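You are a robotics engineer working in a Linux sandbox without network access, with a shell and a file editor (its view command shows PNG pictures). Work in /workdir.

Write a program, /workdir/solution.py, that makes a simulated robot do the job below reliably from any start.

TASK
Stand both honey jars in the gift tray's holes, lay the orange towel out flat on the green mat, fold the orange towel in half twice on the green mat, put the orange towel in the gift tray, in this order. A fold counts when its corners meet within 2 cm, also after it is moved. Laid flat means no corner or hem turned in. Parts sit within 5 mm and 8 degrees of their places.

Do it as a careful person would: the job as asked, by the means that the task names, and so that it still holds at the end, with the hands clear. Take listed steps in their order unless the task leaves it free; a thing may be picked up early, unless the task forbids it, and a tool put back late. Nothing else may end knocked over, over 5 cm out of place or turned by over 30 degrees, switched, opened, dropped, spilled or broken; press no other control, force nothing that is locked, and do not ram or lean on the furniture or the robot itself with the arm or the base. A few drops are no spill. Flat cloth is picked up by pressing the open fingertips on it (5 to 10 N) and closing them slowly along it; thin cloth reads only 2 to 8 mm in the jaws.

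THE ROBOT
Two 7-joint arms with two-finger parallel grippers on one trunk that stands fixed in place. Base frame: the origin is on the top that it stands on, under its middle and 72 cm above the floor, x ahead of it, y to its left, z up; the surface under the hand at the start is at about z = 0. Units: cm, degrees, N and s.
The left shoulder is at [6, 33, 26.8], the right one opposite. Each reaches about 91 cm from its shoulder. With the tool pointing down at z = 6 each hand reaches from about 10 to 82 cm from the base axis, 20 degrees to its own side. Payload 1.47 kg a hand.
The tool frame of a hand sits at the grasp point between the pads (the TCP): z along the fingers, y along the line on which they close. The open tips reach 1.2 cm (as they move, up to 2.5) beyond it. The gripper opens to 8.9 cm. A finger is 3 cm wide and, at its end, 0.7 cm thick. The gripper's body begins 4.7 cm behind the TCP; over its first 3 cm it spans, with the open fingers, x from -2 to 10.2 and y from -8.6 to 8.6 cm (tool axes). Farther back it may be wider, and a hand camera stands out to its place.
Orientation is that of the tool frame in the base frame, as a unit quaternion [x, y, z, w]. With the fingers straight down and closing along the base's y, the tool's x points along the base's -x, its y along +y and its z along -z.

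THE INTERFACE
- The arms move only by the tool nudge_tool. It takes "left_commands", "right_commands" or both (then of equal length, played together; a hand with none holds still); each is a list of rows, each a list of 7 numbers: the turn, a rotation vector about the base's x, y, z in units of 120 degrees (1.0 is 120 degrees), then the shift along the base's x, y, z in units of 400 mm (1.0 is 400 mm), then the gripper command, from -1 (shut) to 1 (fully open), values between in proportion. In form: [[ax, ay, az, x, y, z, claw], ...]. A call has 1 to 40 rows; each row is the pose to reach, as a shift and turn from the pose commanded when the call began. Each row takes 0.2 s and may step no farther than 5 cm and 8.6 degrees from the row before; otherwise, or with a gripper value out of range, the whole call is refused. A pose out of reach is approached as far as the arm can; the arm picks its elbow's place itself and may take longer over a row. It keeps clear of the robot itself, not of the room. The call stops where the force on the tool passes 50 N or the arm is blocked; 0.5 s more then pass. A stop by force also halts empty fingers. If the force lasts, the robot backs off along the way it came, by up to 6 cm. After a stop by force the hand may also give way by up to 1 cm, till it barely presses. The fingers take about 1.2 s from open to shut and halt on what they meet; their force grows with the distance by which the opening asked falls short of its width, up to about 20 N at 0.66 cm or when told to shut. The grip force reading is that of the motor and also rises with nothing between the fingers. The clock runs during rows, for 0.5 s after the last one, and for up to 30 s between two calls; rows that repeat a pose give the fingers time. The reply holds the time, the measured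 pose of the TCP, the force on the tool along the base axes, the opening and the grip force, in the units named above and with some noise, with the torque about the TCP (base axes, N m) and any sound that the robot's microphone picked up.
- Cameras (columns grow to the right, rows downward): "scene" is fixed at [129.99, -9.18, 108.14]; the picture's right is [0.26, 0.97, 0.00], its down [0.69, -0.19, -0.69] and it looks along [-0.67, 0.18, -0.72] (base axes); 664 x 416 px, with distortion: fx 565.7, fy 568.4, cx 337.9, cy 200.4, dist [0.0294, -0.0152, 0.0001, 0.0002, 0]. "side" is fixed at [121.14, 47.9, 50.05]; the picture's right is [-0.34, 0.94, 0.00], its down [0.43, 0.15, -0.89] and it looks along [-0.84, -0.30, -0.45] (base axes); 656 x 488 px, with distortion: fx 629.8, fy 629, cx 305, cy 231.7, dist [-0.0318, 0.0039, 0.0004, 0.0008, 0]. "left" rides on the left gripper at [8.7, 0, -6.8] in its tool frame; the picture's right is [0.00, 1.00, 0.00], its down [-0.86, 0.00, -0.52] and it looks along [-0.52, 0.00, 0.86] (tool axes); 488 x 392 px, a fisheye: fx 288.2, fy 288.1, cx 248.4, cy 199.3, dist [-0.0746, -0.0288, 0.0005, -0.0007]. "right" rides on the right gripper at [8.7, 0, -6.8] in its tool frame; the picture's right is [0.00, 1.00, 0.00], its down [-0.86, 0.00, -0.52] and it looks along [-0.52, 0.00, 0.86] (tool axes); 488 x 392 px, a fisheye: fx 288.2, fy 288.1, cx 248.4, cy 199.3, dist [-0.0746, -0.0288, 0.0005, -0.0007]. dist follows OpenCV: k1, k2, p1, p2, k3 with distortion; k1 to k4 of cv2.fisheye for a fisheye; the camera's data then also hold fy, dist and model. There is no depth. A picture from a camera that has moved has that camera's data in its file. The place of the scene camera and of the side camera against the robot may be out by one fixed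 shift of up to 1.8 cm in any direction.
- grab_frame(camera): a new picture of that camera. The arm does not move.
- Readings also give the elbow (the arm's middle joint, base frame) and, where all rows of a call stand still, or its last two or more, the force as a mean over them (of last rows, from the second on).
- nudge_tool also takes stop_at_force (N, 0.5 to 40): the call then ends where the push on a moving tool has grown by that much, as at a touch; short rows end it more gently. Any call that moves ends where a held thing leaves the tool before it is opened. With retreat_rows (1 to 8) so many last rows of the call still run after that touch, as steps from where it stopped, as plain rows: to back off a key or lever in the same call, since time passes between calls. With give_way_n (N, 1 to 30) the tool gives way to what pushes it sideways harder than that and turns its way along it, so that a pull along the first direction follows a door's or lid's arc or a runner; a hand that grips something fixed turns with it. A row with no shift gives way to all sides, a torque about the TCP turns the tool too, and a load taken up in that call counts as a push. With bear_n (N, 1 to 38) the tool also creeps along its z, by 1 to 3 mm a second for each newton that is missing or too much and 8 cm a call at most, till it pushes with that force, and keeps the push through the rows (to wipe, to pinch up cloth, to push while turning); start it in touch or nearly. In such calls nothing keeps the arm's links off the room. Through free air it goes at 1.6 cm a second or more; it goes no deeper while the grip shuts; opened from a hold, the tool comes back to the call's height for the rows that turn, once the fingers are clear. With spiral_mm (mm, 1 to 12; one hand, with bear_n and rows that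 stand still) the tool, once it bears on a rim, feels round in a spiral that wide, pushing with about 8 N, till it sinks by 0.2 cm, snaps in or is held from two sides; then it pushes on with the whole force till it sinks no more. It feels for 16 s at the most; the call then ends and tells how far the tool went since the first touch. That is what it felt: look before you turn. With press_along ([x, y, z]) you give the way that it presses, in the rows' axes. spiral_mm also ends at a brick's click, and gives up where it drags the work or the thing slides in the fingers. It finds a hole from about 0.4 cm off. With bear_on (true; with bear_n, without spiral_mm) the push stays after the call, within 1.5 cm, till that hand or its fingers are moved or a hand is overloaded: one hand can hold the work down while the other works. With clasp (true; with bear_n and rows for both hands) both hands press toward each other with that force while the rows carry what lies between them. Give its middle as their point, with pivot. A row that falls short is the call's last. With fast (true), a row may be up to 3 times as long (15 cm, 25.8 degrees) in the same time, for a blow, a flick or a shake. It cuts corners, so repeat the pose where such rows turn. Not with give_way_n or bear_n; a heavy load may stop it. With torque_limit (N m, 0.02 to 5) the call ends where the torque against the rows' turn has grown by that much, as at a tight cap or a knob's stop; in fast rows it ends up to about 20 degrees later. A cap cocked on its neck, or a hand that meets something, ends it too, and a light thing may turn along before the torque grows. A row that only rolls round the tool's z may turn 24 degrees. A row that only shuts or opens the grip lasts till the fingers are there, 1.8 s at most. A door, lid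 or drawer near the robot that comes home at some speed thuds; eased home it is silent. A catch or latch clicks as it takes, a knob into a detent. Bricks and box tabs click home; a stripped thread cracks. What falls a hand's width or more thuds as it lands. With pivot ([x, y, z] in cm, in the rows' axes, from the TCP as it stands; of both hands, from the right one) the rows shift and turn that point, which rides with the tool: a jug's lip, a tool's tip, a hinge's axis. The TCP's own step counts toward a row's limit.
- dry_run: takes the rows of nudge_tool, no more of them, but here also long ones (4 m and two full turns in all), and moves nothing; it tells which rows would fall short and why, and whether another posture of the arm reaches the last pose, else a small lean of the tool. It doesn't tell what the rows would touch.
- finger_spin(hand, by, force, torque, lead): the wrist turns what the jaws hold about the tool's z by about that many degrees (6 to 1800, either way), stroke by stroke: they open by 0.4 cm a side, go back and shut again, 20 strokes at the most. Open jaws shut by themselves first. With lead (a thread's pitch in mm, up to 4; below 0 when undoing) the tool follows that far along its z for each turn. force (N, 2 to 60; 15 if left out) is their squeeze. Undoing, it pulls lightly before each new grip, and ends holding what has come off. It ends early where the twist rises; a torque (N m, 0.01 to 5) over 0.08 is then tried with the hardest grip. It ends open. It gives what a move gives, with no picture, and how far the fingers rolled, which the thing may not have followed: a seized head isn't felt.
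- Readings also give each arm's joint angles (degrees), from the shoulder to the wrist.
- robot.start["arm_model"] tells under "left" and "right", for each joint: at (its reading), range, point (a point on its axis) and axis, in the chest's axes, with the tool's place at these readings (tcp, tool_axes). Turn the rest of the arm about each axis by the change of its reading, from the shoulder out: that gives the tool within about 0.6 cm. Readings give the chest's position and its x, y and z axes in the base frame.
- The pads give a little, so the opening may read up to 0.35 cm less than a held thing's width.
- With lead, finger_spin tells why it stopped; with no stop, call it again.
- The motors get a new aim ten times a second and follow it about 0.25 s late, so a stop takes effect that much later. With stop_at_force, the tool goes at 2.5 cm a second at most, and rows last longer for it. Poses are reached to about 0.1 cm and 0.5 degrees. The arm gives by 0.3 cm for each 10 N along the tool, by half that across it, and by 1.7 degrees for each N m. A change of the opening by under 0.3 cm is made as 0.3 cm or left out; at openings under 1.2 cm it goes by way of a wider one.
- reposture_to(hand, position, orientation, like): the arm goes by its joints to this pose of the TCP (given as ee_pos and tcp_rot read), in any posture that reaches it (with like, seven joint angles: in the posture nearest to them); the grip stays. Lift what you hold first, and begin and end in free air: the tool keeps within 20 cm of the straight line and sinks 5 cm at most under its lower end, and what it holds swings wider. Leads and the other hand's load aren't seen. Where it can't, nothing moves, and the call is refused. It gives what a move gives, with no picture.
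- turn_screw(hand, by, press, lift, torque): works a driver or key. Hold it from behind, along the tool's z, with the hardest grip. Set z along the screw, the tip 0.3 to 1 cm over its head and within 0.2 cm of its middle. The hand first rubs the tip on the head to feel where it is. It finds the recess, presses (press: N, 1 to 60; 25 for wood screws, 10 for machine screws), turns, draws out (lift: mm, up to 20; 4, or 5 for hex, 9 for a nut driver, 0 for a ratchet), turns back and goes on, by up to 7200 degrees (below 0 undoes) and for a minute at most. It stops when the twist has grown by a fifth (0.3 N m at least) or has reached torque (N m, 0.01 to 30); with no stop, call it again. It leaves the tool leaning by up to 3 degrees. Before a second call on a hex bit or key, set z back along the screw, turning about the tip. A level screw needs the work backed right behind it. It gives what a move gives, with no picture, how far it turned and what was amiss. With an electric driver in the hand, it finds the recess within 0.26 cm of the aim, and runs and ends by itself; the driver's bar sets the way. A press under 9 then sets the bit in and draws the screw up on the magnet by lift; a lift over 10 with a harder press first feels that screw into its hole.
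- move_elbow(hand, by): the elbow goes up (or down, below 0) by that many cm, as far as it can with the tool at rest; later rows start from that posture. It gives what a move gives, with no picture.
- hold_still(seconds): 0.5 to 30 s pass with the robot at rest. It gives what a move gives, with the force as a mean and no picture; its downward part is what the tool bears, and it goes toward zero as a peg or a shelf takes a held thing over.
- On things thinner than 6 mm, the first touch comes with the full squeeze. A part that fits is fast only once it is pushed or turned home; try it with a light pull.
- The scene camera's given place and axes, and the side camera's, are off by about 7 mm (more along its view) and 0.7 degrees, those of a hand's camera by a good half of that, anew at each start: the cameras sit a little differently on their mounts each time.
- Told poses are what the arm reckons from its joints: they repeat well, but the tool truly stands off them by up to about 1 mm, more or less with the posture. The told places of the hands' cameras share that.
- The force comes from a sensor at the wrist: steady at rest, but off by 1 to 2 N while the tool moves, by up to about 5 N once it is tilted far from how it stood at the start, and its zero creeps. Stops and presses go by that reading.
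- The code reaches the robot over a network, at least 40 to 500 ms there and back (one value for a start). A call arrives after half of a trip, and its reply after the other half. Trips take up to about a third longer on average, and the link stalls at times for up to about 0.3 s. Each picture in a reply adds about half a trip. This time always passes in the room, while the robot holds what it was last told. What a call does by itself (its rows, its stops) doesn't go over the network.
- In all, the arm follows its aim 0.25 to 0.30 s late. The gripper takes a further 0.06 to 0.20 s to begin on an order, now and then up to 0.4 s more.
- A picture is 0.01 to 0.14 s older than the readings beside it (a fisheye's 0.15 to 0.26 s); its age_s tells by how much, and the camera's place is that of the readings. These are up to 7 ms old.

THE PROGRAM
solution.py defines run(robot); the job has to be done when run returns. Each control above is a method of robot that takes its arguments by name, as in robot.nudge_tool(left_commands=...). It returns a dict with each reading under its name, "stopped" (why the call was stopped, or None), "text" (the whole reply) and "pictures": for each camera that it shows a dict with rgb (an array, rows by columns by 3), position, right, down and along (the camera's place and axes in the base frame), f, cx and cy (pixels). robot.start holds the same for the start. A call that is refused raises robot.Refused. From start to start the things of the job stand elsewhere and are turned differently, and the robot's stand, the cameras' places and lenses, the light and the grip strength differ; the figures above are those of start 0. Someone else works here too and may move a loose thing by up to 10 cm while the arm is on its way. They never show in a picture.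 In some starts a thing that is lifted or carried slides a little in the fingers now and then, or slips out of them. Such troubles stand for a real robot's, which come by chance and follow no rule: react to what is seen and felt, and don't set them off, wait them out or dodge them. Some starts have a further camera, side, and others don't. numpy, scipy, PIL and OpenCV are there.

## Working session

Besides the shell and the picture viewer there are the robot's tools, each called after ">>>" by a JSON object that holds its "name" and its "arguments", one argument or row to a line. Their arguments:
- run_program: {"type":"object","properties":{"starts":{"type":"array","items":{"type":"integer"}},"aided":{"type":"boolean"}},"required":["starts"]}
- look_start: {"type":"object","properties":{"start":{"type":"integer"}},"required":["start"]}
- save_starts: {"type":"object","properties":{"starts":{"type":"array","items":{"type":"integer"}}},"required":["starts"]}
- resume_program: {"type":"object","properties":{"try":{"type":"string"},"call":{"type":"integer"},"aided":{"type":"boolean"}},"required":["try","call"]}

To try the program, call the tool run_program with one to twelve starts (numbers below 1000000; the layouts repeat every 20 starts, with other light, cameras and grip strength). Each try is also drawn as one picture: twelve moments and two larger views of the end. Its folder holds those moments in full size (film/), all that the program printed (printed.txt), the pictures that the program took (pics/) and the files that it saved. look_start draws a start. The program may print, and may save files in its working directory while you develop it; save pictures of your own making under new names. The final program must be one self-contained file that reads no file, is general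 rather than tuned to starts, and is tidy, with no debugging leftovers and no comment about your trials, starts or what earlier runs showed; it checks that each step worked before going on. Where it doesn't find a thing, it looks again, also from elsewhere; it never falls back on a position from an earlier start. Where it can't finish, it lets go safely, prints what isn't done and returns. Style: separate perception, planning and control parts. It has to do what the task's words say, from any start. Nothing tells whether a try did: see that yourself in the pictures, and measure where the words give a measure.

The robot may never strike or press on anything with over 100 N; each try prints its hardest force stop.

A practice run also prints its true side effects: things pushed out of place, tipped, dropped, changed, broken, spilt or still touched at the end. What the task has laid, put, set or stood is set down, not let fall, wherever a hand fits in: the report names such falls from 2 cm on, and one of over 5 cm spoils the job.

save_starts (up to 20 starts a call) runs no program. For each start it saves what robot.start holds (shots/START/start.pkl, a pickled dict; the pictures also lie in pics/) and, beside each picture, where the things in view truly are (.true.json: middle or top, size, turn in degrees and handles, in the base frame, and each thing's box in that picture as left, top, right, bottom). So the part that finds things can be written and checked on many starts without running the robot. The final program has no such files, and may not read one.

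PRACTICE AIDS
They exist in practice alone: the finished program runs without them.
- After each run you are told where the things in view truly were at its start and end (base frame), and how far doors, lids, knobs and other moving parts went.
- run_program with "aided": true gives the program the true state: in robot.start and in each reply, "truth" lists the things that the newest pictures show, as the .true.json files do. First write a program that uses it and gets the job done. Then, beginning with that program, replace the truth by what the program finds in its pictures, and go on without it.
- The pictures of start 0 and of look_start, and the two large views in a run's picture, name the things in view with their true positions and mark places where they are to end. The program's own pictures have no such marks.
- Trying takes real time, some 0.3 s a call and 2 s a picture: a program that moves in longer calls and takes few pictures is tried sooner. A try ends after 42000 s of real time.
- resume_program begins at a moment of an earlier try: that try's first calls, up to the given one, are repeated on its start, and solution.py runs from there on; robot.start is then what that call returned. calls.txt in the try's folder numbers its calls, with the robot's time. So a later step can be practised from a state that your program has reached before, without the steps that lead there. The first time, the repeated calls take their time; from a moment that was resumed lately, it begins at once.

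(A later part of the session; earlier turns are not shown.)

```bash
cd /workdir; cat src/c_planning.py; cat dev/x6.py; cat dev/x4.py; cat dev/build.sh
```

```text
# ----------------------------------------------------------------- planning

def pose(xy, z, yaw=180., lean=(0., 0.), gap=0.):
    """A hand's pose. At yaw 180 its camera is on the far side; lean is where and how far the fingers point."""
    return np.array([xy[0], xy[1], z, yaw, lean[0], lean[1], gap], float)


def changed(old, xy=None, z=None, yaw=None, lean=None, gap=None, shift=(0., 0., 0.)):
    new = old.copy()
    for part, value in ((slice(0, 2), xy), (2, z), (3, yaw), (slice(4, 6), lean), (6, gap)):
        if value is not None:
            new[part] = value
    new[:3] += shift
    return new


def raised(old, by):
    return changed(old, shift=(0., 0., by))


def orientation(p):
    lean = Rotation.from_rotvec([p[5], -p[4], 0], degrees=True)
    return lean * Rotation.from_euler('z', p[3], degrees=True) * Rotation.from_quat([0, 1, 0, 0])


def pose_of(xyz, turned, yaw, gap):
    """The pose of a hand at that place and in that orientation; of its yaws, the one nearest to the given one."""
    fingers = turned.apply([0, 0, 1])
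    lean = unit(fingers[:2]) * np.degrees(np.arccos(np.clip(-fingers[2], -1, 1)))
    upright = Rotation.from_rotvec([-lean[1], lean[0], 0], degrees=True) * turned
    return pose(xyz, xyz[2], nearest_turn(bearing(upright.apply([-1, 0, 0])), yaw, 360.), lean, gap)


def other_than(hand):
    return HANDS[hand == 'left']


def nearest_hand(xy):
    return min(HANDS, key=lambda hand: np.linalg.norm(xy - SHOULDER[hand]))


def easy_yaw(hand, xy):
    """The yaw at which the wrist is in the middle of its range."""
    return bearing(xy - SHOULDER[hand]) + 180.


def lean_to_reach(hand, xy):
    """Close to its shoulder or to the trunk a hand has to point its fingers toward them."""
    inward = SHOULDER[hand] - xy
    return (unit(inward) * np.interp(np.linalg.norm(inward), [11., 14., 22.], [36., 22., 0.])
            - unit(xy) * np.interp(np.linalg.norm(xy), [8., 15.], [20., 0.]))


def wrists_have_room(station):
    wrists = {hand: (p[:3] - orientation(p).apply([0, 0, WRIST_TO_TOOL]))[:2] for hand, p in station.items()}
    return all(np.linalg.norm(wrist - SHOULDER[hand]) > 21.5 and np.linalg.norm(wrist) > 14.5
               for hand, wrist in wrists.items())


def level_lean(hand, xy, yaw, lean):
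    """The least further lean that reaches the place and lifts neither fingertip over the other, if there is one."""
    leans = (pitch * heading(yaw) for pitch in sorted(range(-27, 28, 3), key=abs))
    return next((more for more in leans if wrists_have_room({hand: pose(xy, 0., yaw, lean + more)})), lean_to_reach(hand, xy))


def fingertips(hand, xy, height=0., yaw=180., gap=0., lean=(0., 0.)):
    """The pose that has the fingertips at that height over xy."""
    xy, pressing = np.asarray(xy), gap > 2. and height < 1.
    p = pose(xy, height, yaw, lean + (level_lean(hand, xy, yaw, lean) if pressing else lean_to_reach(hand, xy)), gap)
    length = np.interp(gap, [4., 5., 6., 7., 8., FULL_GAP], [2.5, 2.4, 2.25, 2., 1.65, 1.2])
    p[:3] -= orientation(p).apply([0, 0, length])
    return raised(p, np.abs(orientation(p).as_matrix()[2, :2]) @ [1.2, .7])


def watching(xy, height, yaw=180., pitch=13.):
    """The pose that has the camera at that height over xy; at a pitch of 31 it looks straight down."""
    p = pose(xy, height, yaw, -pitch * heading(yaw), FULL_GAP)
    p[:3] -= orientation(p).apply(CAMERA_IN_TOOL)
    return p


def parked(hand):
    return pose(SHOULDER[hand] * [1, 1.55] + [25, 0], 28., gap=FULL_GAP)


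def way_round(hand, start, goal, height, parts=5):
    """Up to the height, in an arc round the shoulder, and down to the goal."""
    def polar(p):
        out = p[:2] - SHOULDER[hand]
        lean = complex(*p[4:6]) / complex(*heading(p[3]))
        return np.array([np.linalg.norm(out), bearing(out), max(p[2], height), p[3], lean.real, lean.imag])

    way = [changed(start, z=max(start[2], height))]
    for radius, azimuth, z, yaw, ahead, aside in np.linspace(polar(start), polar(goal), parts + 1)[1:]:
        lean = ahead * heading(yaw) + aside * heading(yaw + 90)
        way.append(pose(SHOULDER[hand] + radius * heading(azimuth), z, yaw, lean, goal[6]))
    return way + [goal]


def jar_walls(jars):
    return np.array([[*(jar + JAR_RADIUS * heading(angle)), z]
                     for jar in jars for angle in range(0, 360, 20) for z in (4., 6., 8.1)]).reshape(-1, 3)


def compartment_of(tray):
    return Rectangle(tray.place(*COMPARTMENT), nearest_turn(tray.turn, 0.), COMPARTMENT_SIZE)


def tray_rims(tray):
    return np.concatenate([np.linspace([*a, TRAY_RIM], [*b, TRAY_RIM], 40)
                           for corners in (tray.corners(), compartment_of(tray).corners())
                           for a, b in zip(corners, np.roll(corners, 1, 0))])


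def clearance(grip, obstacles):
    """The room between the open gripper at that pose and those points."""
    points = (obstacles - grip[:3]) @ orientation(grip).as_matrix()
    boxes = (([-1.5, -4.6, 0.], [1.5, 4.6, 2.5]), ([-1.5, -6., -2.], [1.5, 6., 0.]),
             ([-2., -8.6, -4.7], [2., 8.6, -2.]), ([-2., -8.6, -12.], [12., 8.6, -4.7]))
    return min(np.linalg.norm(points - np.clip(points, low, high), axis=1).min(initial=2.) for low, high in boxes)


def jar_grips(hand, jar, hole, others):
    """Pairs of poses, for taking the jar and for setting it in the hole, that keep it upright; the best first."""
    def choices(place, z, pitch):
        needed = lean_to_reach(hand, place)
        for off in range(-90, 91, 15):
            yaw = easy_yaw(hand, place) + off
            grip = pose(place, z, yaw, pitch * heading(yaw), JAR_GAP)
            room = clearance(grip, jar_walls(others))
            if room > .4 and grip[4:6] @ unit(needed) >= np.linalg.norm(needed) - 2:
                yield abs(off) / 30 - 2 * room, grip

    pairs = [(pitch / 5 + cost + more, take, put) for pitch in (0., 12., 20., 26., 32.)
             for cost, take in choices(jar, JAR_GRIP, pitch)
             for more, put in choices(hole, JAR_GRIP + TRAY_FLOOR, pitch)]
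    return [pair[1:] for pair in sorted(pairs, key=lambda pair: pair[0])]


def rightings(hand, middle, axis, spot, obstacles):
    """Pairs of poses for taking a fallen jar and for holding it over the spot, turned by up to 90 degrees toward upright."""
    tilt, easy = np.degrees(np.arccos(axis[2])), easy_yaw(hand, middle[:2])
    turn, needed = tilt if tilt < 80 else 90. if tilt < 105 else tilt - 90., lean_to_reach(hand, middle[:2])
    lids = [bearing(axis)] if 15 < tilt < 165 else easy + np.array([180., 135., 225., 90., 270.])
    for side, lid, depth in product((1, -1), lids, (1., 1.9)):
        yaw = nearest_turn(lid + 90. + 90. * side, easy, 360.)
        pitch = np.clip(needed @ heading(yaw), side * turn - 70., side * turn + 45.)
        take = pose(middle[:2], middle[2], yaw, needed + (pitch - needed @ heading(yaw)) * heading(yaw), JAR_GAP)
        take[:3] += (.3 + axis[2]) * axis - orientation(take).apply([0, 0, depth])
        if abs(yaw - easy) < 150. and clearance(take, obstacles) > .15:
            pitch -= side * turn
            yaw = easy_yaw(hand, spot) - 90. * (pitch < -15.)
            yield take, pose(spot, 9., yaw, pitch * heading(yaw))


def freeing(hand, middle, axis, spot, obstacles):
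    """Poses between which the fingers, astride a lying jar, slide it into the open."""
    offsets = middle[:2] - obstacles[:, :2]
    distances = np.linalg.norm(offsets, axis=1)
    shift = 3.5 * unit(unit(distances ** -4) @ offsets) if distances.min() < 8. else 6. * unit(spot - middle[:2])
    yaw = nearest_turn(bearing(axis), easy_yaw(hand, middle[:2]))
    return [fingertips(hand, xy, middle[2] + .75 * JAR_RADIUS, yaw, 3.5) for xy in (middle[:2], middle[:2] + shift)]


def distance_to_way(way, xy):
    points = np.concatenate([np.linspace(a[:2], b[:2], 8) for a, b in zip(way, way[1:])])
    return np.linalg.norm(points - xy, axis=1).min()


def both_hands(middle, span, height, line=-90., yaw=180., lean=(0., 0.), gap=0.):
    """Poses for both hands, span apart; line is the bearing from the left fingertips to the right ones."""
    half = heading(line) * span / 2
    return {hand: fingertips(hand, middle + side * half, height, yaw, gap, lean) for hand, side in zip(HANDS, (-1, 1))}


def in_turn(*stations):
    """Joins poses for several hands into a way for each."""
    return {hand: [station[hand] for station in stations] for hand in stations[0]}


def tip_grip(hand, tip, inward, misses):
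    """The pose for pinching a corner that lies alone; after a miss it is wider and bears more on the outer finger."""
    gap, inset, lean = ((4.4, .3, 1.), (5.2, .9, 6.), (6., 1.1, 3.))[misses]
    at = tip + (gap / 2 + inset) * inward
    yaw = nearest_turn(bearing(inward) + 90., (easy_yaw(hand, at) + 180) / 2)
    return fingertips(hand, at, 0., yaw, gap, lean * inward)


def laying_down(start, end, span, hanging):
    """Stations that trail cloth from both hands, from start toward end.

    The way sinks at 45 degrees, but less steeply while the cloth touches down, so that its hem is drawn out.
    """
    length, along, drop = np.linalg.norm(end - start), unit(end - start), hanging + 1.2
    spare = max(length - drop, 3.)
    for part in np.linspace(0, 1, 9):
        done = min(part * drop + spare * np.interp(part, [0, .25, 1], [0, .6, 1]), length)
        yield both_hands(start + along * done, span, hanging + 2. - part * drop)


def combing(sheet, span, brink, crease, most_roll):
    """Stations that take a sheet, lifted by its middle line, to lie doubled with its crease at that place.

    The halves are turned to face the robot, hung over the table's edge and drawn back across it, which keeps
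    them straight and together. The hands roll toward the halves, so that the outer one isn't drawn shorter.
    """
    hanging, y = sheet.size[1] / 2, crease[1]

    def across(x, height, roll):
        return both_hands(np.array([x, y]), span, height, yaw=90., lean=(roll, 0.))

    roll = next((roll for roll in range(most_roll, 0, -5) if wrists_have_room(across(crease[0], 1., roll))), 0)
    turning = np.linspace([*sheet.middle, sheet.turn], [min(brink - 8., 46.), y, -90.], 7)
    return [*(both_hands(np.array(xy), span, hanging + 1.5, line, line + 180.) for *xy, line in turning),
            *[across(brink + 3., hanging + 1.5, most_roll + 10.)] * 3, across(brink + 3., .57 * hanging, most_roll + 10.),
            across(brink - .77 * hanging, .57 * hanging, roll + 10.), across(crease[0], 1., roll)]


def squaring(sheet, by):
    """Stations that draw a flat sheet out along one diagonal, so that its skew changes by that many degrees."""
    diagonal = np.array([24. * np.sign(by), -34.]) @ sheet.axes()
    span, line = np.linalg.norm(diagonal), bearing(diagonal)
    return [both_hands(sheet.middle, span + more, 0., line, line + 270.) for more in (0., .85 * abs(by) + .3)]


def unbending(hand, sheet, corner, depth=4.8):
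    """A way on which one finger stays while the other works a corner to and fro, which takes the crease out of it."""
    inward = -unit(np.sign(sheet.local(corner)) @ sheet.axes())
    yaw = nearest_turn(bearing(inward) + 90., 180.)
    return [fingertips(hand, corner + (depth - gap / 2) * inward, .3, yaw, gap) for gap in depth - np.array([2.7, .4, 1.5, 0.])]


def pressing_out(hand, packet, height):
    """Ways on which one finger holds the packet while the other strokes its hem away from the spine."""
    def astride(behind_spine, gap):
        spot = packet.place(2. - packet.size[0] / 2, packet.size[1] / 2 - behind_spine - gap / 2)
        return fingertips(hand, spot, height, nearest_turn(packet.turn, 135.), gap)

    return [(astride(1.4, 4.5), astride(1.4, 7.5)), (astride(6., 3.), astride(6., 8.))]


def peering(packet):
    """The pose from which a camera looks low across the packet at its open corner."""
    return watching(packet.corners()[0] + 20. * heading(packet.turn + 45.), 10.5, packet.turn + 225., -20.)


def raising_spine(packet):
    """The right hand's poses for pinching a pleat into the packet's closed corner and for holding that up."""
    spot, outward = packet.place(*(packet.size / 2 - [4.2, 1.3])), heading(packet.turn + 90.)
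    return [fingertips('right', spot, height, packet.turn + 90., gap, pitch * outward)
            for height, gap, pitch in ((.3, 6.8, 15.), (8.5, 0., 40.))]


def clamping_spine(packet, pleat):
    """The left hand's way to have the spine between its fingers, where that slopes down from the raised pleat."""
    frame = Rotation.from_euler('z', packet.turn, degrees=True)
    turned = frame * Rotation.align_vectors([(.69, -.24, .68), (.1, -.9, -.42)], [(1, 0, 0), (0, 0, 1)])[0]
    middle = pleat + frame.apply([-3.3, 2.3, -2.7])
    return [pose_of(middle + turned.apply([0., 0., depth]), turned, packet.turn + 135., 6.) for depth in (-8., .5)]


def over_the_rim(held, compartment):
    """The low way on which a packet, held by its spine at that place, is drawn into the compartment from its side.

    Its closed end droops more than the other, so the hand tilts that end up and draws it out as it touches down.
    """
    def station(xy, height, tilt, roll):
        return fingertips('left', xy, height, compartment.turn + 182., lean=np.array([tilt, -roll]) @ compartment.axes())

    return [station(held + [1., 3.], 5., 14., 40.)] + [
        station(compartment.place(x, y), *rest)
        for x, y, *rest in ((0., -19.6, 5., 12., 35.), (0., -13.6, 9., 13., 38.), (.3, -7.6, 10., 16., 45.),
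                            (.8, -2.6, 8., 14., 45.), (1.1, 2., 5., 12., 40.), (-.2, 4.4, 1.8, 18., 27.))]


def laying_lane(mat, brink):
    """The start and end of the way on which the towel is laid; on a short table it starts between the arms."""
    end = np.array([brink + 2.5, mat.middle[1] - 1.])
    if end[0] - TOWEL_WIDTH < 23.:
        return np.array([11., 1.]), np.array([end[0], 3.])
    return np.array([max(end[0] - TOWEL_WIDTH - 9., 19.), end[1]]), end


def spreading_place(mat):
    """Where the towel is to lie flat: far out on the mat, and a little askew if it has to pass the robot's foot."""
    far, right = min(mat.corners()[:, 0].max() - 3.7, 56.), mat.corners()[:, 1].min() + 3.
    foot = SHOULDER['left'][0] + FOOT_RADIUS
    if far - TOWEL_WIDTH > foot:
        return Rectangle(TOWEL_SIZE / 2 + [far - TOWEL_WIDTH, right], 0., TOWEL_SIZE)
    return Rectangle(TOWEL_SIZE / 2 + [foot - 1.3, right], -5., TOWEL_SIZE)


def regripping_place(sheet, brink):
    """Where the spread towel has to lie for both hands to reach its near corners."""
    return Rectangle(np.array([min(brink - 24.5, 28.) + TOWEL_WIDTH / 2, min(sheet.middle[1], 11.)]), 0., TOWEL_SIZE)

def recover(s,**k): raise Setback('dev limit')
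Job.recover=recover
def scene(tag):
    H=CUR['A']; r=H.call('grab_frame',camera='scene')['pictures']['scene']; n='%s/scene_%s'%(KEEP,tag)
    cv2.imwrite(n+'.png',r['rgb'][:,:,::-1]); pickle.dump(dict(cam={k:v for k,v in r.items() if k!='rgb'},tips={h:H.tips(h) for h in HANDS},mat=vars(CUR['J'].mat),truth=things()),open(n+'.pk','wb'))
def state(tag):
    H=CUR['A']; H.call('hold_still',seconds=1.5); C=np.array(tw()['own_corners']); k=np.linalg.norm(C-H.tips('left'),axis=1).argmin(); m=(H.tips('left')+H.tips('right'))/2
    log('STATE',tag,*['(%.0f,%.0f,%.0f)'%tuple(C[j]-m) for j in (k^1,k^3)],'%.2f/%.2f'%(H.width('left'),H.width('right')))
_td=Job.take_diagonal
def td(J,m):
    s=_td(J,m); H=J.hands; state('D%.0f'%s); scene('a')
    st=lambda dx=0.,dz=0.,ds=0.: both_hands(m+[dx,0.],s-4.+ds,36.+dz)
    R=dict(X=[st(x) for x in (7,7,-7,-7)*3],V=[st(dz=z) for z in (7,-7)*5],S=[st(dz=z,ds=d) for z,d in ((-5,-18),(-5,-18),(5,0),(5,0))*3])
    H.carry(in_turn(st()))
    for name in ('XVS','VSX','SXV')[S%3]:
        H.move(in_turn(*R[name],st(),st(),st()),step=14.9,turn=25.,fast=True); H.check_held(HANDS); state(name)
    tilt={'left':fingertips('left',m+[-4,11],10.),'right':fingertips('right',m+[-4,-11],10.+np.sqrt((s-5)**2-22**2))}
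    H.carry(in_turn(tilt,tilt,tilt,tilt,st())); state('T')
    s=H.stretch(m,30.,47.); state('D%.0f'%s); scene('b')
    return s
Job.take_diagonal=td
_sb2=stripe_bearing
def stripe_bearing(*a): scene('c'); return _sb2(*a)
def lo(J,span): scene('d'); raise Setback('dev limit')
Job.lay_out=lo
LIMIT=1500
_recover=Job.recover
def recover(s,**k):
    if s.hands.readings['time']>LIMIT: raise Setback('dev limit')
    CUR['cycle']=CUR.get('cycle',0)+1; _recover(s,**k); log('note |')
Job.recover=recover
#!/bin/bash
# usage: build.sh [dev files...]
cd /workdir; cat src/[a-e]_*.py "$@" > solution.py; python3 -m pyflakes solution.py 2>/dev/null; python3 -c "import solution"
```

```bash
cd /workdir; cat src/b_perception.py
```

```text
# --------------------------------------------------------------- perception

@dataclass
class Rectangle:
    """A rectangle on the table; one of cloth may be out of square by its skew."""
    middle: np.ndarray
    turn: float
    size: np.ndarray
    skew: float = 0.

    def axes(self):
        return np.array([heading(self.turn), heading(self.turn + 90 + self.skew)])

    def local(self, xy):
        return (xy - self.middle) @ np.linalg.inv(self.axes())

    def place(self, x, y):
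        return self.middle + np.array([x, y]) @ self.axes()

    def outside(self, xy):
        """How far points lie beyond the nearest side; below zero inside."""
        return (np.abs(self.local(xy)) - self.size / 2).max(-1)

    def corners(self):
        return np.array([self.place(*(self.size / 2 * s)) for s in ((-1, -1), (1, -1), (1, 1), (-1, 1))])

    def has_size(self, size, tolerance):
        return np.all(np.abs(self.size - size) < tolerance)

    def crosswise(self):
        """The same rectangle with its own x where its y was."""
        return Rectangle(self.middle, self.turn + 90. + self.skew, self.size[::-1], -self.skew)

    @staticmethod
    def around(points):
        middle, size, turn = cv2.minAreaRect(np.float32(points))
        upright = nearest_turn(turn, 0., 90.)
        return Rectangle(np.array(middle), upright, np.array(size[::-1] if round((upright - turn) / 90) % 2 else size))


class View:
    """A picture of a hand's fisheye camera, taken with open fingers; mount corrects the camera's told place."""

    def __init__(self, picture, mount=np.zeros(6)):
        self.picture = picture
        told = np.array([picture['right'], picture['down'], picture['along']], float)
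        self.origin = np.array(picture['position'], float) + mount[:3] @ told
        self.axes = Rotation.from_rotvec(mount[3:], degrees=True).as_matrix() @ told
        self.focus = np.array([picture['f'], picture['fy']])
        self.centre = np.array([picture['cx'], picture['cy']])

    def bend(self, angle):
        return angle * np.polyval([*self.picture['dist'][3::-1], 1.], angle ** 2)

    def pixels(self, points):
        d = (points - self.origin) @ self.axes.T
        off = np.linalg.norm(d[..., :2], axis=-1, keepdims=True) + 1e-9
        return self.centre + self.focus * d[..., :2] / off * self.bend(np.minimum(np.arctan2(off, d[..., 2:]), 1.2))

    def on_level(self, pixels, z=0.):
        d = (pixels - self.centre) / self.focus
        off = np.linalg.norm(d, axis=-1, keepdims=True) + 1e-9
        angles = np.linspace(0, 1.2, 240)
        rays = np.concatenate([d / off * np.tan(np.interp(off, self.bend(angles), angles)), np.ones_like(off)], -1)
        rays = rays @ self.axes
        return self.origin[:2] + rays[..., :2] * (z - self.origin[2]) / np.minimum(rays[..., 2:], -1e-3)

    def shows(self, pixels):
        """Whether the pixels lie in the picture and clear of the hand's own fingers and body."""
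        across, down = np.moveaxis(pixels - self.centre, -1, 0)
        framed = ((pixels > 2) & (pixels < np.array(self.picture['rgb'].shape[1::-1]) - 3)).all(-1)
        return framed & (np.hypot(across, down) < 245) & (down < 142) & ((down < 36) | (np.abs(across) < 72))


class Plan:
    """A view redrawn as seen from straight above, true to scale for what lies at the height z."""

    def __init__(self, view, middle, reach, z=0., cell=.15):
        steps = np.arange(-reach, reach, cell)
        self.cell, self.z, self.first = cell, z, np.asarray(middle) - reach
        self.xy = np.stack(np.meshgrid(steps, steps), -1) + middle
        pixels = view.pixels(np.dstack([self.xy, np.full(self.xy.shape[:2], z)]))
        self.seen = view.shows(pixels)
        self.rgb = cv2.remap(np.float32(view.picture['rgb']), np.float32(pixels), None, cv2.INTER_LINEAR)

    def disc(self, width):
        return cv2.getStructuringElement(cv2.MORPH_ELLIPSE, (int(width / self.cell) | 1,) * 2)

    def morph(self, mask, how, width):
        return cv2.morphologyEx(np.uint8(mask), how, self.disc(width)) > 0

    def blur(self, image, width):
        return cv2.GaussianBlur(np.float32(image), (0, 0), width / self.cell)


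def largest_outline(mask):
    outlines = cv2.findContours(np.uint8(mask), cv2.RETR_EXTERNAL, cv2.CHAIN_APPROX_NONE)[0]
    return max(outlines, key=cv2.contourArea)[:, 0].astype(float) if outlines else np.zeros((0, 2))


def is_green(rgb, white=1.03):
    """white is the ratio of green to red that white things have in this light."""
    red, green, blue = np.moveaxis(np.float32(rgb), -1, 0)
    return (green > 1.2 * white * red + 3) & (green > 1.02 * blue + 2)


def warmth(rgb):
    """Near 0 for white and grey, about 0.25 for pale wood, over 0.5 for orange and gold."""
    return (rgb[..., 0] - rgb[..., 2]) / (rgb[..., 0] + rgb[..., 2] + 10.)


def is_orange(rgb, least=ORANGE):
    return (warmth(rgb) > least) & (rgb[..., 0] > 1.25 * rgb[..., 1])


def snap_to_edge(rgb, pixels):
    """Moves pixels near an edge of the mat's green to the steepest place of that edge."""
    red = cv2.GaussianBlur(np.float32(rgb[..., 0]), (0, 0), .9)
    slope = np.dstack([cv2.Sobel(red, cv2.CV_32F, 1, 0), cv2.Sobel(red, cv2.CV_32F, 0, 1)])
    offsets = np.linspace(-2.5, 2.5, 11)
    for _ in range(2):
        across = cv2.remap(slope, np.float32(pixels[None]), None, cv2.INTER_LINEAR)[0]
        across /= np.linalg.norm(across, axis=1, keepdims=True) + 1e-6
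        samples = cv2.remap(slope, np.float32(pixels + offsets[:, None, None] * across), None, cv2.INTER_LINEAR)
        weight = np.maximum((samples * across).sum(-1), 0) ** 3 + 1e-6
        pixels = pixels + (offsets @ weight / weight.sum(0))[:, None] * across
    return pixels


def mat_edge(view):
    """Pixels on the outline of the green area."""
    pixels = largest_outline(is_green(cv2.GaussianBlur(view.picture['rgb'], (0, 0), .8)))[::4]
    pixels = pixels[view.shows(pixels)]
    return snap_to_edge(view.picture['rgb'], pixels) if len(pixels) else pixels


def mat_points(view):
    return view.on_level(mat_edge(view))


def rough_mat(view):
    points = mat_points(view)
    return Rectangle.around(points) if len(points) > 60 else None


def fit_mat(pictures, mat):
    """Fits the mat's sides and the cameras' mounts to one another; pictures is a list of (hand, picture)."""
    edges = [mat_edge(View(picture)) for _, picture in pictures]

    def unpack(p):
        return Rectangle(p[:2], p[2], p[3:5]), dict(zip(HANDS, p[5:].reshape(2, 6)))

    def misfit(p):
        sides, mounts = unpack(p)
        return [sides.outside(View(picture, mounts[hand]).on_level(edge))
                for (hand, picture), edge in zip(pictures, edges)]

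    p = np.r_[mat.middle, mat.turn, mat.size, np.zeros(12)]
    size = np.sort(MAT_SIZE)[np.argsort(mat.size)]
    for slack in (3., 1., .5, .25):
        p = least_squares(lambda q: np.r_[slack * np.tanh(np.concatenate(misfit(q)) / slack), 6. * (q[3:5] - size), 1.5 * q[5:]],
                          p, max_nfev=12).x
    return unpack(p)


def find_brink(view, mat):
    """The x at which the table ends, beyond the mat."""
    first = mat.middle[0] + mat.size[0] / 2 + .7
    plan = Plan(view, (first + 6., mat.middle[1]), 6., cell=.1)
    steps = np.linalg.norm(np.diff(np.median(plan.blur(plan.rgb, .2), axis=0), axis=0), axis=1)
    return first + plan.cell * (steps.argmax() + .5)


def edge_directions(plan):
    """For each cell twice the direction of its edge, as a complex number of size 1 where the edge is clear."""
    shades = np.log(plan.blur(plan.rgb, plan.cell) + 8)
    slope = cv2.Sobel(shades, cv2.CV_32F, 1, 0) + 1j * cv2.Sobel(shades, cv2.CV_32F, 0, 1)
    edges = (slope ** 2).sum(-1)
    return edges / (np.abs(edges) + .05) * plan.seen


def ring(radius, middle=(0., 0.)):
    """A drawing of a circle: its points and their normals as complex numbers."""
    spokes = np.exp(2j * np.pi * np.arange(0, 1, .01 / radius))
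    return complex(*middle) + radius * spokes, spokes


def frame(size, middle=(0., 0.)):
    corners = Rectangle(np.array(middle), 0., np.array(size)).corners() @ [1, 1j]
    sides = [np.linspace(a, b, int(8 * abs(b - a))) for a, b in zip(corners, np.roll(corners, -1))]
    return np.concatenate(sides), np.concatenate([np.full(len(s), 1j * np.exp(1j * np.angle(s[1] - s[0]))) for s in sides])


def match(plan, edges, points, normals):
    """How well a drawing fits the edges at each cell, from -1 to 1."""
    half = int(np.abs(np.r_[points.real, points.imag]).max() / plan.cell) + 4
    stencil = np.zeros((2 * half + 1,) * 2, complex)
    cells = np.int32(np.round([points.imag / plan.cell, points.real / plan.cell])) + half
    np.add.at(stencil, tuple(cells), normals ** 2 / len(points))
    return sum(cv2.filter2D(np.float32(part(edges)), -1, plan.blur(part(stencil), .9 * plan.cell),
                            borderType=cv2.BORDER_CONSTANT) for part in (np.real, np.imag))


def best_fit(plan, fit, step):
    """The highest score that fit(turn) gives to any cell, with its place and turn."""
    def best_of(turns):
        scores = ((fit(turn), turn) for turn in turns)
        score, turn = max(scores, key=lambda pair: pair[0].max())
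        return score.max(), plan.xy[np.unravel_index(score.argmax(), score.shape)], turn

    return best_of(best_of(range(-180, 180, step))[2] + step * np.linspace(-.6, .6, 11))


def circles(plan, radius, least):
    """Middles of round edges of about that radius and how clear they are, the clearest first."""
    edges = edge_directions(plan)
    score = np.max([match(plan, edges, *ring(radius + more)) for more in (-.12, 0., .12)], axis=0)
    peaks = np.argwhere((score > least) & (score >= cv2.dilate(score, plan.disc(4 * radius))))
    found = []
    for row, column in sorted(peaks, key=lambda peak: -score[tuple(peak)]):
        top = np.s_[max(row - 3, 0):row + 4, max(column - 3, 0):column + 4]
        weight = np.maximum(score[top] - .85 * score[row, column], 0)
        found.append((np.tensordot(weight, plan.xy[top], 2) / weight.sum(), score[row, column]))
    return found


def find_tray(view):
    """The tray by its rim and its holes, which lie at its own minus x end; None if it isn't seen well."""
    plan = Plan(view, view.origin[:2], 45., TRAY_RIM - .3, .35)
    edges = edge_directions(plan)
    parts = [frame(TRAY_SIZE)] + [ring(HOLE_RADIUS, hole) for hole in HOLES]
    points, normals = (np.concatenate(part) for part in zip(*parts))

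    def fit(turn):
        spin = np.exp(1j * np.radians(turn))
        return match(plan, edges, points * spin, normals * spin)

    score, middle, turn = best_fit(plan, fit, 4)
    tray = Rectangle(middle, turn, TRAY_SIZE)
    wooden = np.mean(warmth(plan.rgb[plan.seen & (tray.outside(plan.xy) < 0)]) > .03) > .7
    return tray if score > .5 and wooden else None


def find_compartment(view, rough):
    """The tray's compartment by the edges of its floor and of its rim, from close above."""
    spin, score = np.exp(1j * np.radians(rough.turn)), 0.
    for z, wall in ((TRAY_FLOOR, 0.), (TRAY_RIM, 0.), (TRAY_RIM, .8)):
        plan = Plan(view, rough.middle, 20., z)
        score += match(plan, edge_directions(plan), *(part * spin for part in frame(COMPARTMENT_SIZE + 2 * wall))) / 3
    if score.max() < .45:
        raise Setback('the tray is not where it was')
    return replace(rough, middle=plan.xy[np.unravel_index(score.argmax(), score.shape)])


def find_hole(view, near):
    found = circles(Plan(view, near, 5., HOLE_RIM, .1), HOLE_RADIUS, .52)
    return next((hole for hole, _ in found if np.linalg.norm(hole - near) < 1.2), None)


def find_lids(view, near, reach, z=JAR_HEIGHT):
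    """Middles of golden lids at the height z. One that is pale with glare has to be the clearer in outline."""
    plan = Plan(view, near, reach, z, .1 if reach < 16 else .15)
    lids = []
    for middle, clarity in circles(plan, LID_RADIUS, .42):
        red, green, blue = plan.blur(plan.rgb, .15)[np.linalg.norm(plan.xy - middle, axis=-1) < .8 * LID_RADIUS].T + 1
        yellowness, redness = np.median(green / blue), np.median(red / green)
        if (yellowness > 1.08 and .85 < redness < 1.38 and np.std(red / green) < .11
                and clarity > np.interp(yellowness / redness ** 1.5, [1., 1.2, 1.65], [.78, .66, .42])):
            lids.append(middle)
    return lids


def find_standing_jars(views, near, reach):
    """Where all the views agree that a lid is at the height of a standing jar's."""
    lids = (find_lids(view, near, reach + 3., JAR_HEIGHT + TRAY_FLOOR / 2) for view in views)
    return [np.mean(same, axis=0) for same in product(*lids) if np.ptp(same, axis=0).max() < .9]


def honey_and_gold(plan):
    """How much each cell looks like honey and like a lid, from 0 to 1."""
    warm, red = plan.seen * warmth(plan.rgb), plan.rgb[..., 0] + 1.
    yellow = np.interp(plan.rgb[..., 1] / red, [.68, .84], [0., 1.])
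    bright = np.interp(red / np.percentile(red, 80), [.4, .6], [0., 1.])
    return np.interp(warm, [.42, .66], [0., 1.]) * (1 - yellow) * bright, np.interp(warm, [.25, .47], [0., 1.]) * yellow


def jar_drawing(lid_first):
    """Starts and ends of strokes along a jar's edges, spots on its honey and spots on its lid.

    z is the jar's axis and x faces the viewer, who sees either its lid or its base.
    """
    def circle(angles, heights, radius):
        return np.array([[*(radius * heading(angle)), z] for angle in angles for z in heights])

    def edges(by):
        front, whole = np.arange(-85, 90, 17) + 10 * by, np.arange(0, 360, 12) + 10 * by
        return np.r_[circle(whole if lid_first else front, [3.8], LID_RADIUS), circle(front, [2.6], LID_RADIUS),
                     circle(front, [1.8], 2.35), circle(front if lid_first else whole, [-3.5], 2.35),
                     circle((-85, 85), np.linspace(-3.2, 1.5, 12) + by, 2.4)]

    face, flank = np.arange(0, 360, 45), np.linspace(-60, 60, 8)
    honey = circle(flank, [-2.], 2.4) if lid_first else circle(face, [-3.5], 1.6)
    lid = circle(face, [3.8], 1.6) if lid_first else circle(flank, [3.4], LID_RADIUS)
    return edges(-.1), edges(.1), np.r_[honey, circle(flank, (-3., 0.), 2.4)], np.r_[lid, circle(flank, [3.2], LID_RADIUS)]


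def fit_jar(views, near, reach, standing):
    """The middle of a jar that rests any way up near that place, and its axis toward the lid; or None."""
    plans = [Plan(view, near, reach + 10., 4.5, .14) for view in views]
    cues = [plan.blur(np.dstack([edges.real, edges.imag, *honey_and_gold(plan)]), .2)
            for plan, edges in zip(plans, map(edge_directions, plans))]
    drawings = np.array([np.concatenate(jar_drawing(lid_first)) for lid_first in (False, True)])
    parts = np.cumsum([len(part) for part in jar_drawing(True)])[:-1]

    def score(view, plan, cue, middle, axis):
        sight = view.origin - middle
        side, points = unit(np.cross(axis, sight)), drawings[np.int8((sight * axis).sum(1) > 0)]
        rays = points @ np.stack([np.cross(side, axis), side, axis], 1) - sight[:, None]
        xy = view.origin[:2] + rays[..., :2] * (plan.z - view.origin[2]) / rays[..., 2:]
        seen = cv2.remap(cue, np.float32((xy - plan.first) / plan.cell), None, cv2.INTER_LINEAR)
        starts, ends, honey, lid = np.split(np.dstack([seen, xy]), parts, 1)
        edges = -(starts[..., :2] @ [1, 1j] * (unit((ends - starts)[..., 4:]) @ [1, -1j]) ** 2).real
        return edges.mean(1) + .7 * np.sqrt(honey[..., 2].mean(1) * lid[..., 3].mean(1))

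    def misfit(p):
        middle, axis = p[:3].T, unit(p[3:].T)
        taken = sum(np.linalg.norm(middle[:, :2] - jar, axis=1) < 4.5 for jar in standing)
        sunk = JAR_HEIGHT / 2 * np.abs(axis[:, 2]) + JAR_RADIUS * np.hypot(*axis[:, :2].T) > middle[:, 2] + .7
        return taken + sunk - np.mean([score(*each, middle, axis) for each in zip(views, plans, cues)], axis=0)

    bounds = [*zip(near - reach, near + reach), (2.2, 7.8), (-1., 1.), (-1., 1.), (-1., 1.)]
    best = min((differential_evolution(misfit, bounds, maxiter=70, popsize=40, seed=seed, polish=False,
                                       updating='deferred', vectorized=True) for seed in range(len(views))),
               key=lambda fit: fit.fun)
    return (best.x[:3], unit(best.x[3:])) if best.fun < -.65 else None


def find_stray_jars(view, standing):
    """Roughly where jars seem to rest, any way up, apart from the standing ones."""
    plan = Plan(view, view.origin[:2], 36., JAR_HEIGHT / 2, .25)
    density = plan.blur(sum(honey_and_gold(plan)), 1.5)
    for jar in standing:
        density[np.linalg.norm(plan.xy - view.on_level(view.pixels(np.r_[jar, JAR_GRIP]), plan.z), axis=-1) < 4.5] = 0.
    peaks = (density > .2) & (density >= cv2.dilate(density, plan.disc(7.)))
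    fits = (fit_jar([view], near, 3., standing) for near in plan.xy[peaks][np.argsort(-density[peaks])][:4])
    return [fit[0][:2] for fit in fits if fit]


def find_heap(view, mat, tray):
    """The place where orange stripes lie thickest on the table, or None."""
    plan = Plan(view, view.origin[:2], 45., 2., .25)
    warm = warmth(plan.blur(plan.rgb, .2))
    pale_or_green = (warm < .22) & (plan.rgb.max(-1) > 45) & plan.seen
    table = plan.morph(plan.morph(pale_or_green, cv2.MORPH_OPEN, .8), cv2.MORPH_CLOSE, 5.)
    stripes = is_orange(plan.rgb) & table & plan.seen & (tray.outside(plan.xy) > 2.5) & (mat.outside(plan.xy) < 30)
    density = plan.blur(stripes, 3.)
    return plan.xy[np.unravel_index(density.argmax(), density.shape)] if density.max() > .08 else None


def clear_of_robot(xy):
    return np.min([np.linalg.norm(xy - foot, axis=-1) for foot in FEET], axis=0) - FOOT_RADIUS


def stripe_bearing(view, xy):
    """The bearing of the towel's stripes round that place, from -90 to 90; they run along its long hems."""
    return np.degrees(np.angle(-edge_directions(Plan(view, xy, 3.5, 1.)).sum())) / 2


def stripe_phase(points, warmths, xy, across):
    """Where the stripes lie round xy, from the warmths of the cloth at those points, as a complex number."""
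    depth, along = np.moveaxis((points - xy) @ np.c_[across, normal(across)], -1, 0)
    window = (np.abs(depth) < STRIPE_PITCH / 2) & (np.abs(along) < 1.2)
    if not window.any():
        raise Setback('the towel is out of shape')
    return (warmths[window] - warmths[window].mean()) @ np.exp(2j * np.pi * depth[window] / STRIPE_PITCH)


def finger_offset(view, tips, cloth, across):
    """How far open fingertips, just over the cloth, truly stand from their told place, across the stripes."""
    plan = Plan(view, tips[:2], 4., tips[2], .04)
    strip = Rectangle(tips[:2] - .35 * normal(across), bearing(across), np.array([7.2, .7])).outside(plan.xy) < 0
    black, lit = np.percentile(plan.rgb[strip].max(-1), [3, 50])
    between = plan.xy[strip & (plan.rgb.max(-1) >= .6 * black + .4 * lit)].mean(0)
    plan = Plan(view, between, 4., .4, .04)
    seen = stripe_phase(plan.xy, warmth(plan.rgb), between, across)
    return np.angle(stripe_phase(cloth.inside, cloth.warmth, tips[:2], across) * seen.conj()) / (2 * np.pi) * STRIPE_PITCH


class Silhouette:
    """The outline of the towel, from the cells of a plan that it covers; edge is the part that is seen sharply."""

    def __init__(self, plan, cloth, sharp):
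        cells = largest_outline(cloth).astype(int)
        self.outline = plan.first + plan.cell * cells
        self.inside, self.warmth = plan.xy[cloth], warmth(plan.rgb[cloth])
        self.edge = self.outline[sharp[cells[:, 1], cells[:, 0]]]
        if len(self.edge) < 80 or np.mean(self.warmth > ORANGE) < .1:
            raise Setback('the towel is not where it should be')

    def tip(self, direction):
        """The point that sticks out farthest in that direction, and the way from it into the cloth."""
        tip = self.outline[np.argmax(self.outline @ direction)]
        return tip, unit(self.inside[np.linalg.norm(self.inside - tip, axis=1) < 4.5].mean(0) - tip)

    def rectangle(self, size):
        """The rectangle of about that size that fits the edge best."""
        rough = Rectangle.around(self.outline)

        def unpack(p):
            return Rectangle(p[:2], p[2], p[3:5], p[5])

        def misfit(p):
            return np.r_[unpack(p).outside(self.edge), .7 * (p[3:5] - size), .1 * p[5]]

        return unpack(least_squares(misfit, np.r_[rough.middle, rough.turn, rough.size, 0.], loss='soft_l1', f_scale=.2).x)

    def disregard(self, xy, reach):
        self.edge = self.edge[np.linalg.norm(self.edge - xy, axis=1) > reach]

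    def covers(self, xy):
        return cv2.pointPolygonTest(np.float32(self.outline), xy.tolist(), True) > .3

    def missing(self, corner):
        return np.linalg.norm(self.outline - corner, axis=1).min()

    def flaw(self, sheet):
        """How far the towel's edge strays from the rectangle at most."""
        return np.abs(sheet.outside(self.edge)).max()

    def sides(self, sheet, end):
        """How far the towel reaches to the right and to the left of the sheet's middle line, at its end -1 or 1."""
        x, y = sheet.local(self.edge).T
        y = y[np.abs(x - end * (sheet.size[0] / 2 - 2.5)) < 3.]
        return np.array([-y.min(initial=0.), y.max(initial=0.)])

    def stripe_phase(self, xy, inward):
        """Where the top layer's stripes lie, going inward from that point of a long hem."""
        return stripe_phase(self.inside, self.warmth, xy + STRIPE_PITCH * inward, inward)

    def shortfall(self, packet, end, hem_phase):
        """How far a packet's top or bottom layer ends short of its open side, at its end -1 or 1.

        The top layer shows it by its stripes. The bottom one is as long as what the top one leaves of the width.
        """
        sides = self.sides(packet, end)
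        phase = self.stripe_phase(packet.place(end * (packet.size[0] / 2 - 2.), -sides[0]), packet.axes()[1])
        top = (np.angle(phase / hem_phase, deg=True) / 360 * STRIPE_PITCH + 1.) % STRIPE_PITCH - 1.
        return top, 2 * sides.sum() - top - TOWEL_WIDTH


def towel_on_mat(view, mat, brink, z=.3):
    """The towel's silhouette: on the mat what isn't green, beside it what is striped."""
    plan = Plan(view, mat.middle, 32., z)
    rgb = plan.blur(plan.rgb, .12)
    clear = plan.seen & (clear_of_robot(plan.xy) > .8) & (plan.xy[..., 0] > SHOULDER['left'][0] + 2.)
    field = clear & (mat.outside(plan.xy) < -.5)
    beside = clear & ~field & (plan.xy < [brink - .5, mat.middle[1] + 20.]).all(-1) & (plan.xy[..., 0] > 15.)
    red, green, _ = np.r_[rgb[field & ~is_green(rgb) & ~is_orange(rgb)], np.ones((1, 3))].T
    cloth = plan.morph(field & ~is_green(rgb, np.median(green / (red + .01))), cv2.MORPH_OPEN, .7)
    cloth &= plan.morph(plan.morph(cloth, cv2.MORPH_OPEN, 1.7), cv2.MORPH_DILATE, 3.5)
    stripes = plan.morph(beside & is_orange(rgb, .7 * ORANGE), cv2.MORPH_OPEN, .4)
    cloth |= beside & plan.morph(cloth | stripes, cv2.MORPH_CLOSE, 8.)
    towel = Silhouette(plan, cloth, plan.morph(field, cv2.MORPH_ERODE, .5))
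    pixels = view.pixels(np.c_[towel.edge, np.full(len(towel.edge), z)])
    towel.edge = view.on_level(snap_to_edge(view.picture['rgb'], pixels), z)
    return towel


def towel_in_tray(view, compartment, empty):
    """The towel's silhouette: what is paler or redder than the floor; empty is the view and compartment without it."""
    plan, bare = (Plan(each, place.middle, 19., TRAY_FLOOR + .6) for each, place in ((view, compartment), empty))
    tints, wood = (np.log(plan.blur(rgb, .12) + 8.) @ [[-1, 1], [0, -1], [1, 0]] for rgb in (plan.rgb, bare.rgb))
    floor = plan.seen & bare.seen & (compartment.outside(plan.xy) < -.2)
    tints -= np.maximum(wood, np.median(wood[floor], axis=0))
    cloth = floor & (tints > np.maximum(np.percentile(tints[floor], 91, axis=0) * [.3, .48], .05)).any(-1)
    for gap, sliver in ((.7, .7), (1.8, .9)):
        cloth = plan.morph(plan.morph(cloth, cv2.MORPH_CLOSE, gap), cv2.MORPH_OPEN, sliver)
    return Silhouette(plan, cloth, floor)


def heap_in_tray(view, compartment):
    """A place near the compartment's middle where the towel's stripes show."""
    plan = Plan(view, compartment.middle, 7., TRAY_FLOOR + 1.)
    warm = warmth(plan.blur(plan.rgb, .2))
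    striped = plan.blur(np.abs(warm - plan.blur(warm, 2.)), 2.) * (np.abs(plan.xy - compartment.middle).max(-1) < 3.)
    if striped.max() < .05:
        raise Setback('the towel is nowhere to be seen')
    return plan.xy[striped > .7 * striped.max()].mean(0)


def bent_corners(cloth, sheet, mat, tolerance):
    """The sheet's corners that the towel doesn't reach. Beside the mat its white margin doesn't show."""
    return [corner for corner in sheet.corners() if clear_of_robot(corner) > 6.
            and cloth.missing(corner) > tolerance * np.interp(mat.outside(corner), [-1., .3], [1., 2.5])]


def hems_meet(cloth, folded):
    """Whether the layers of a towel folded once cover one another: else it is longer, or wider at its open end."""
    length = max(cloth.sides(folded.crosswise(), end).sum() for end in (-1, 1))
    return (cloth.flaw(folded) < 1.3 and folded.has_size((TOWEL_LENGTH / 2, TOWEL_WIDTH), 1.)
            and 2 * length < TOWEL_LENGTH + 1.5 and cloth.sides(folded, 1).sum() < TOWEL_WIDTH + 1.6)


def parting(cloth, packet, hem_phase):
    """About how far apart a packet's corners lie: a layer may end short of the open side, and stick out of the outline."""
    shortfall = np.max([cloth.shortfall(packet, end, hem_phase) for end in (-1, 1)])
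    return np.hypot(shortfall, 1.5 * cloth.flaw(packet))


def corner_height(view, cloth, packet):
    """How high the packet's open corner stands, by how much of the mat behind it is hidden in a low view."""
    sight = packet.corners()[0] - view.origin[:2]
    hidden = ((cloth.edge - view.origin[:2]) @ unit(sight)).max()
    return view.origin[2] * (1 - (np.linalg.norm(sight) - .5) / hidden)
```

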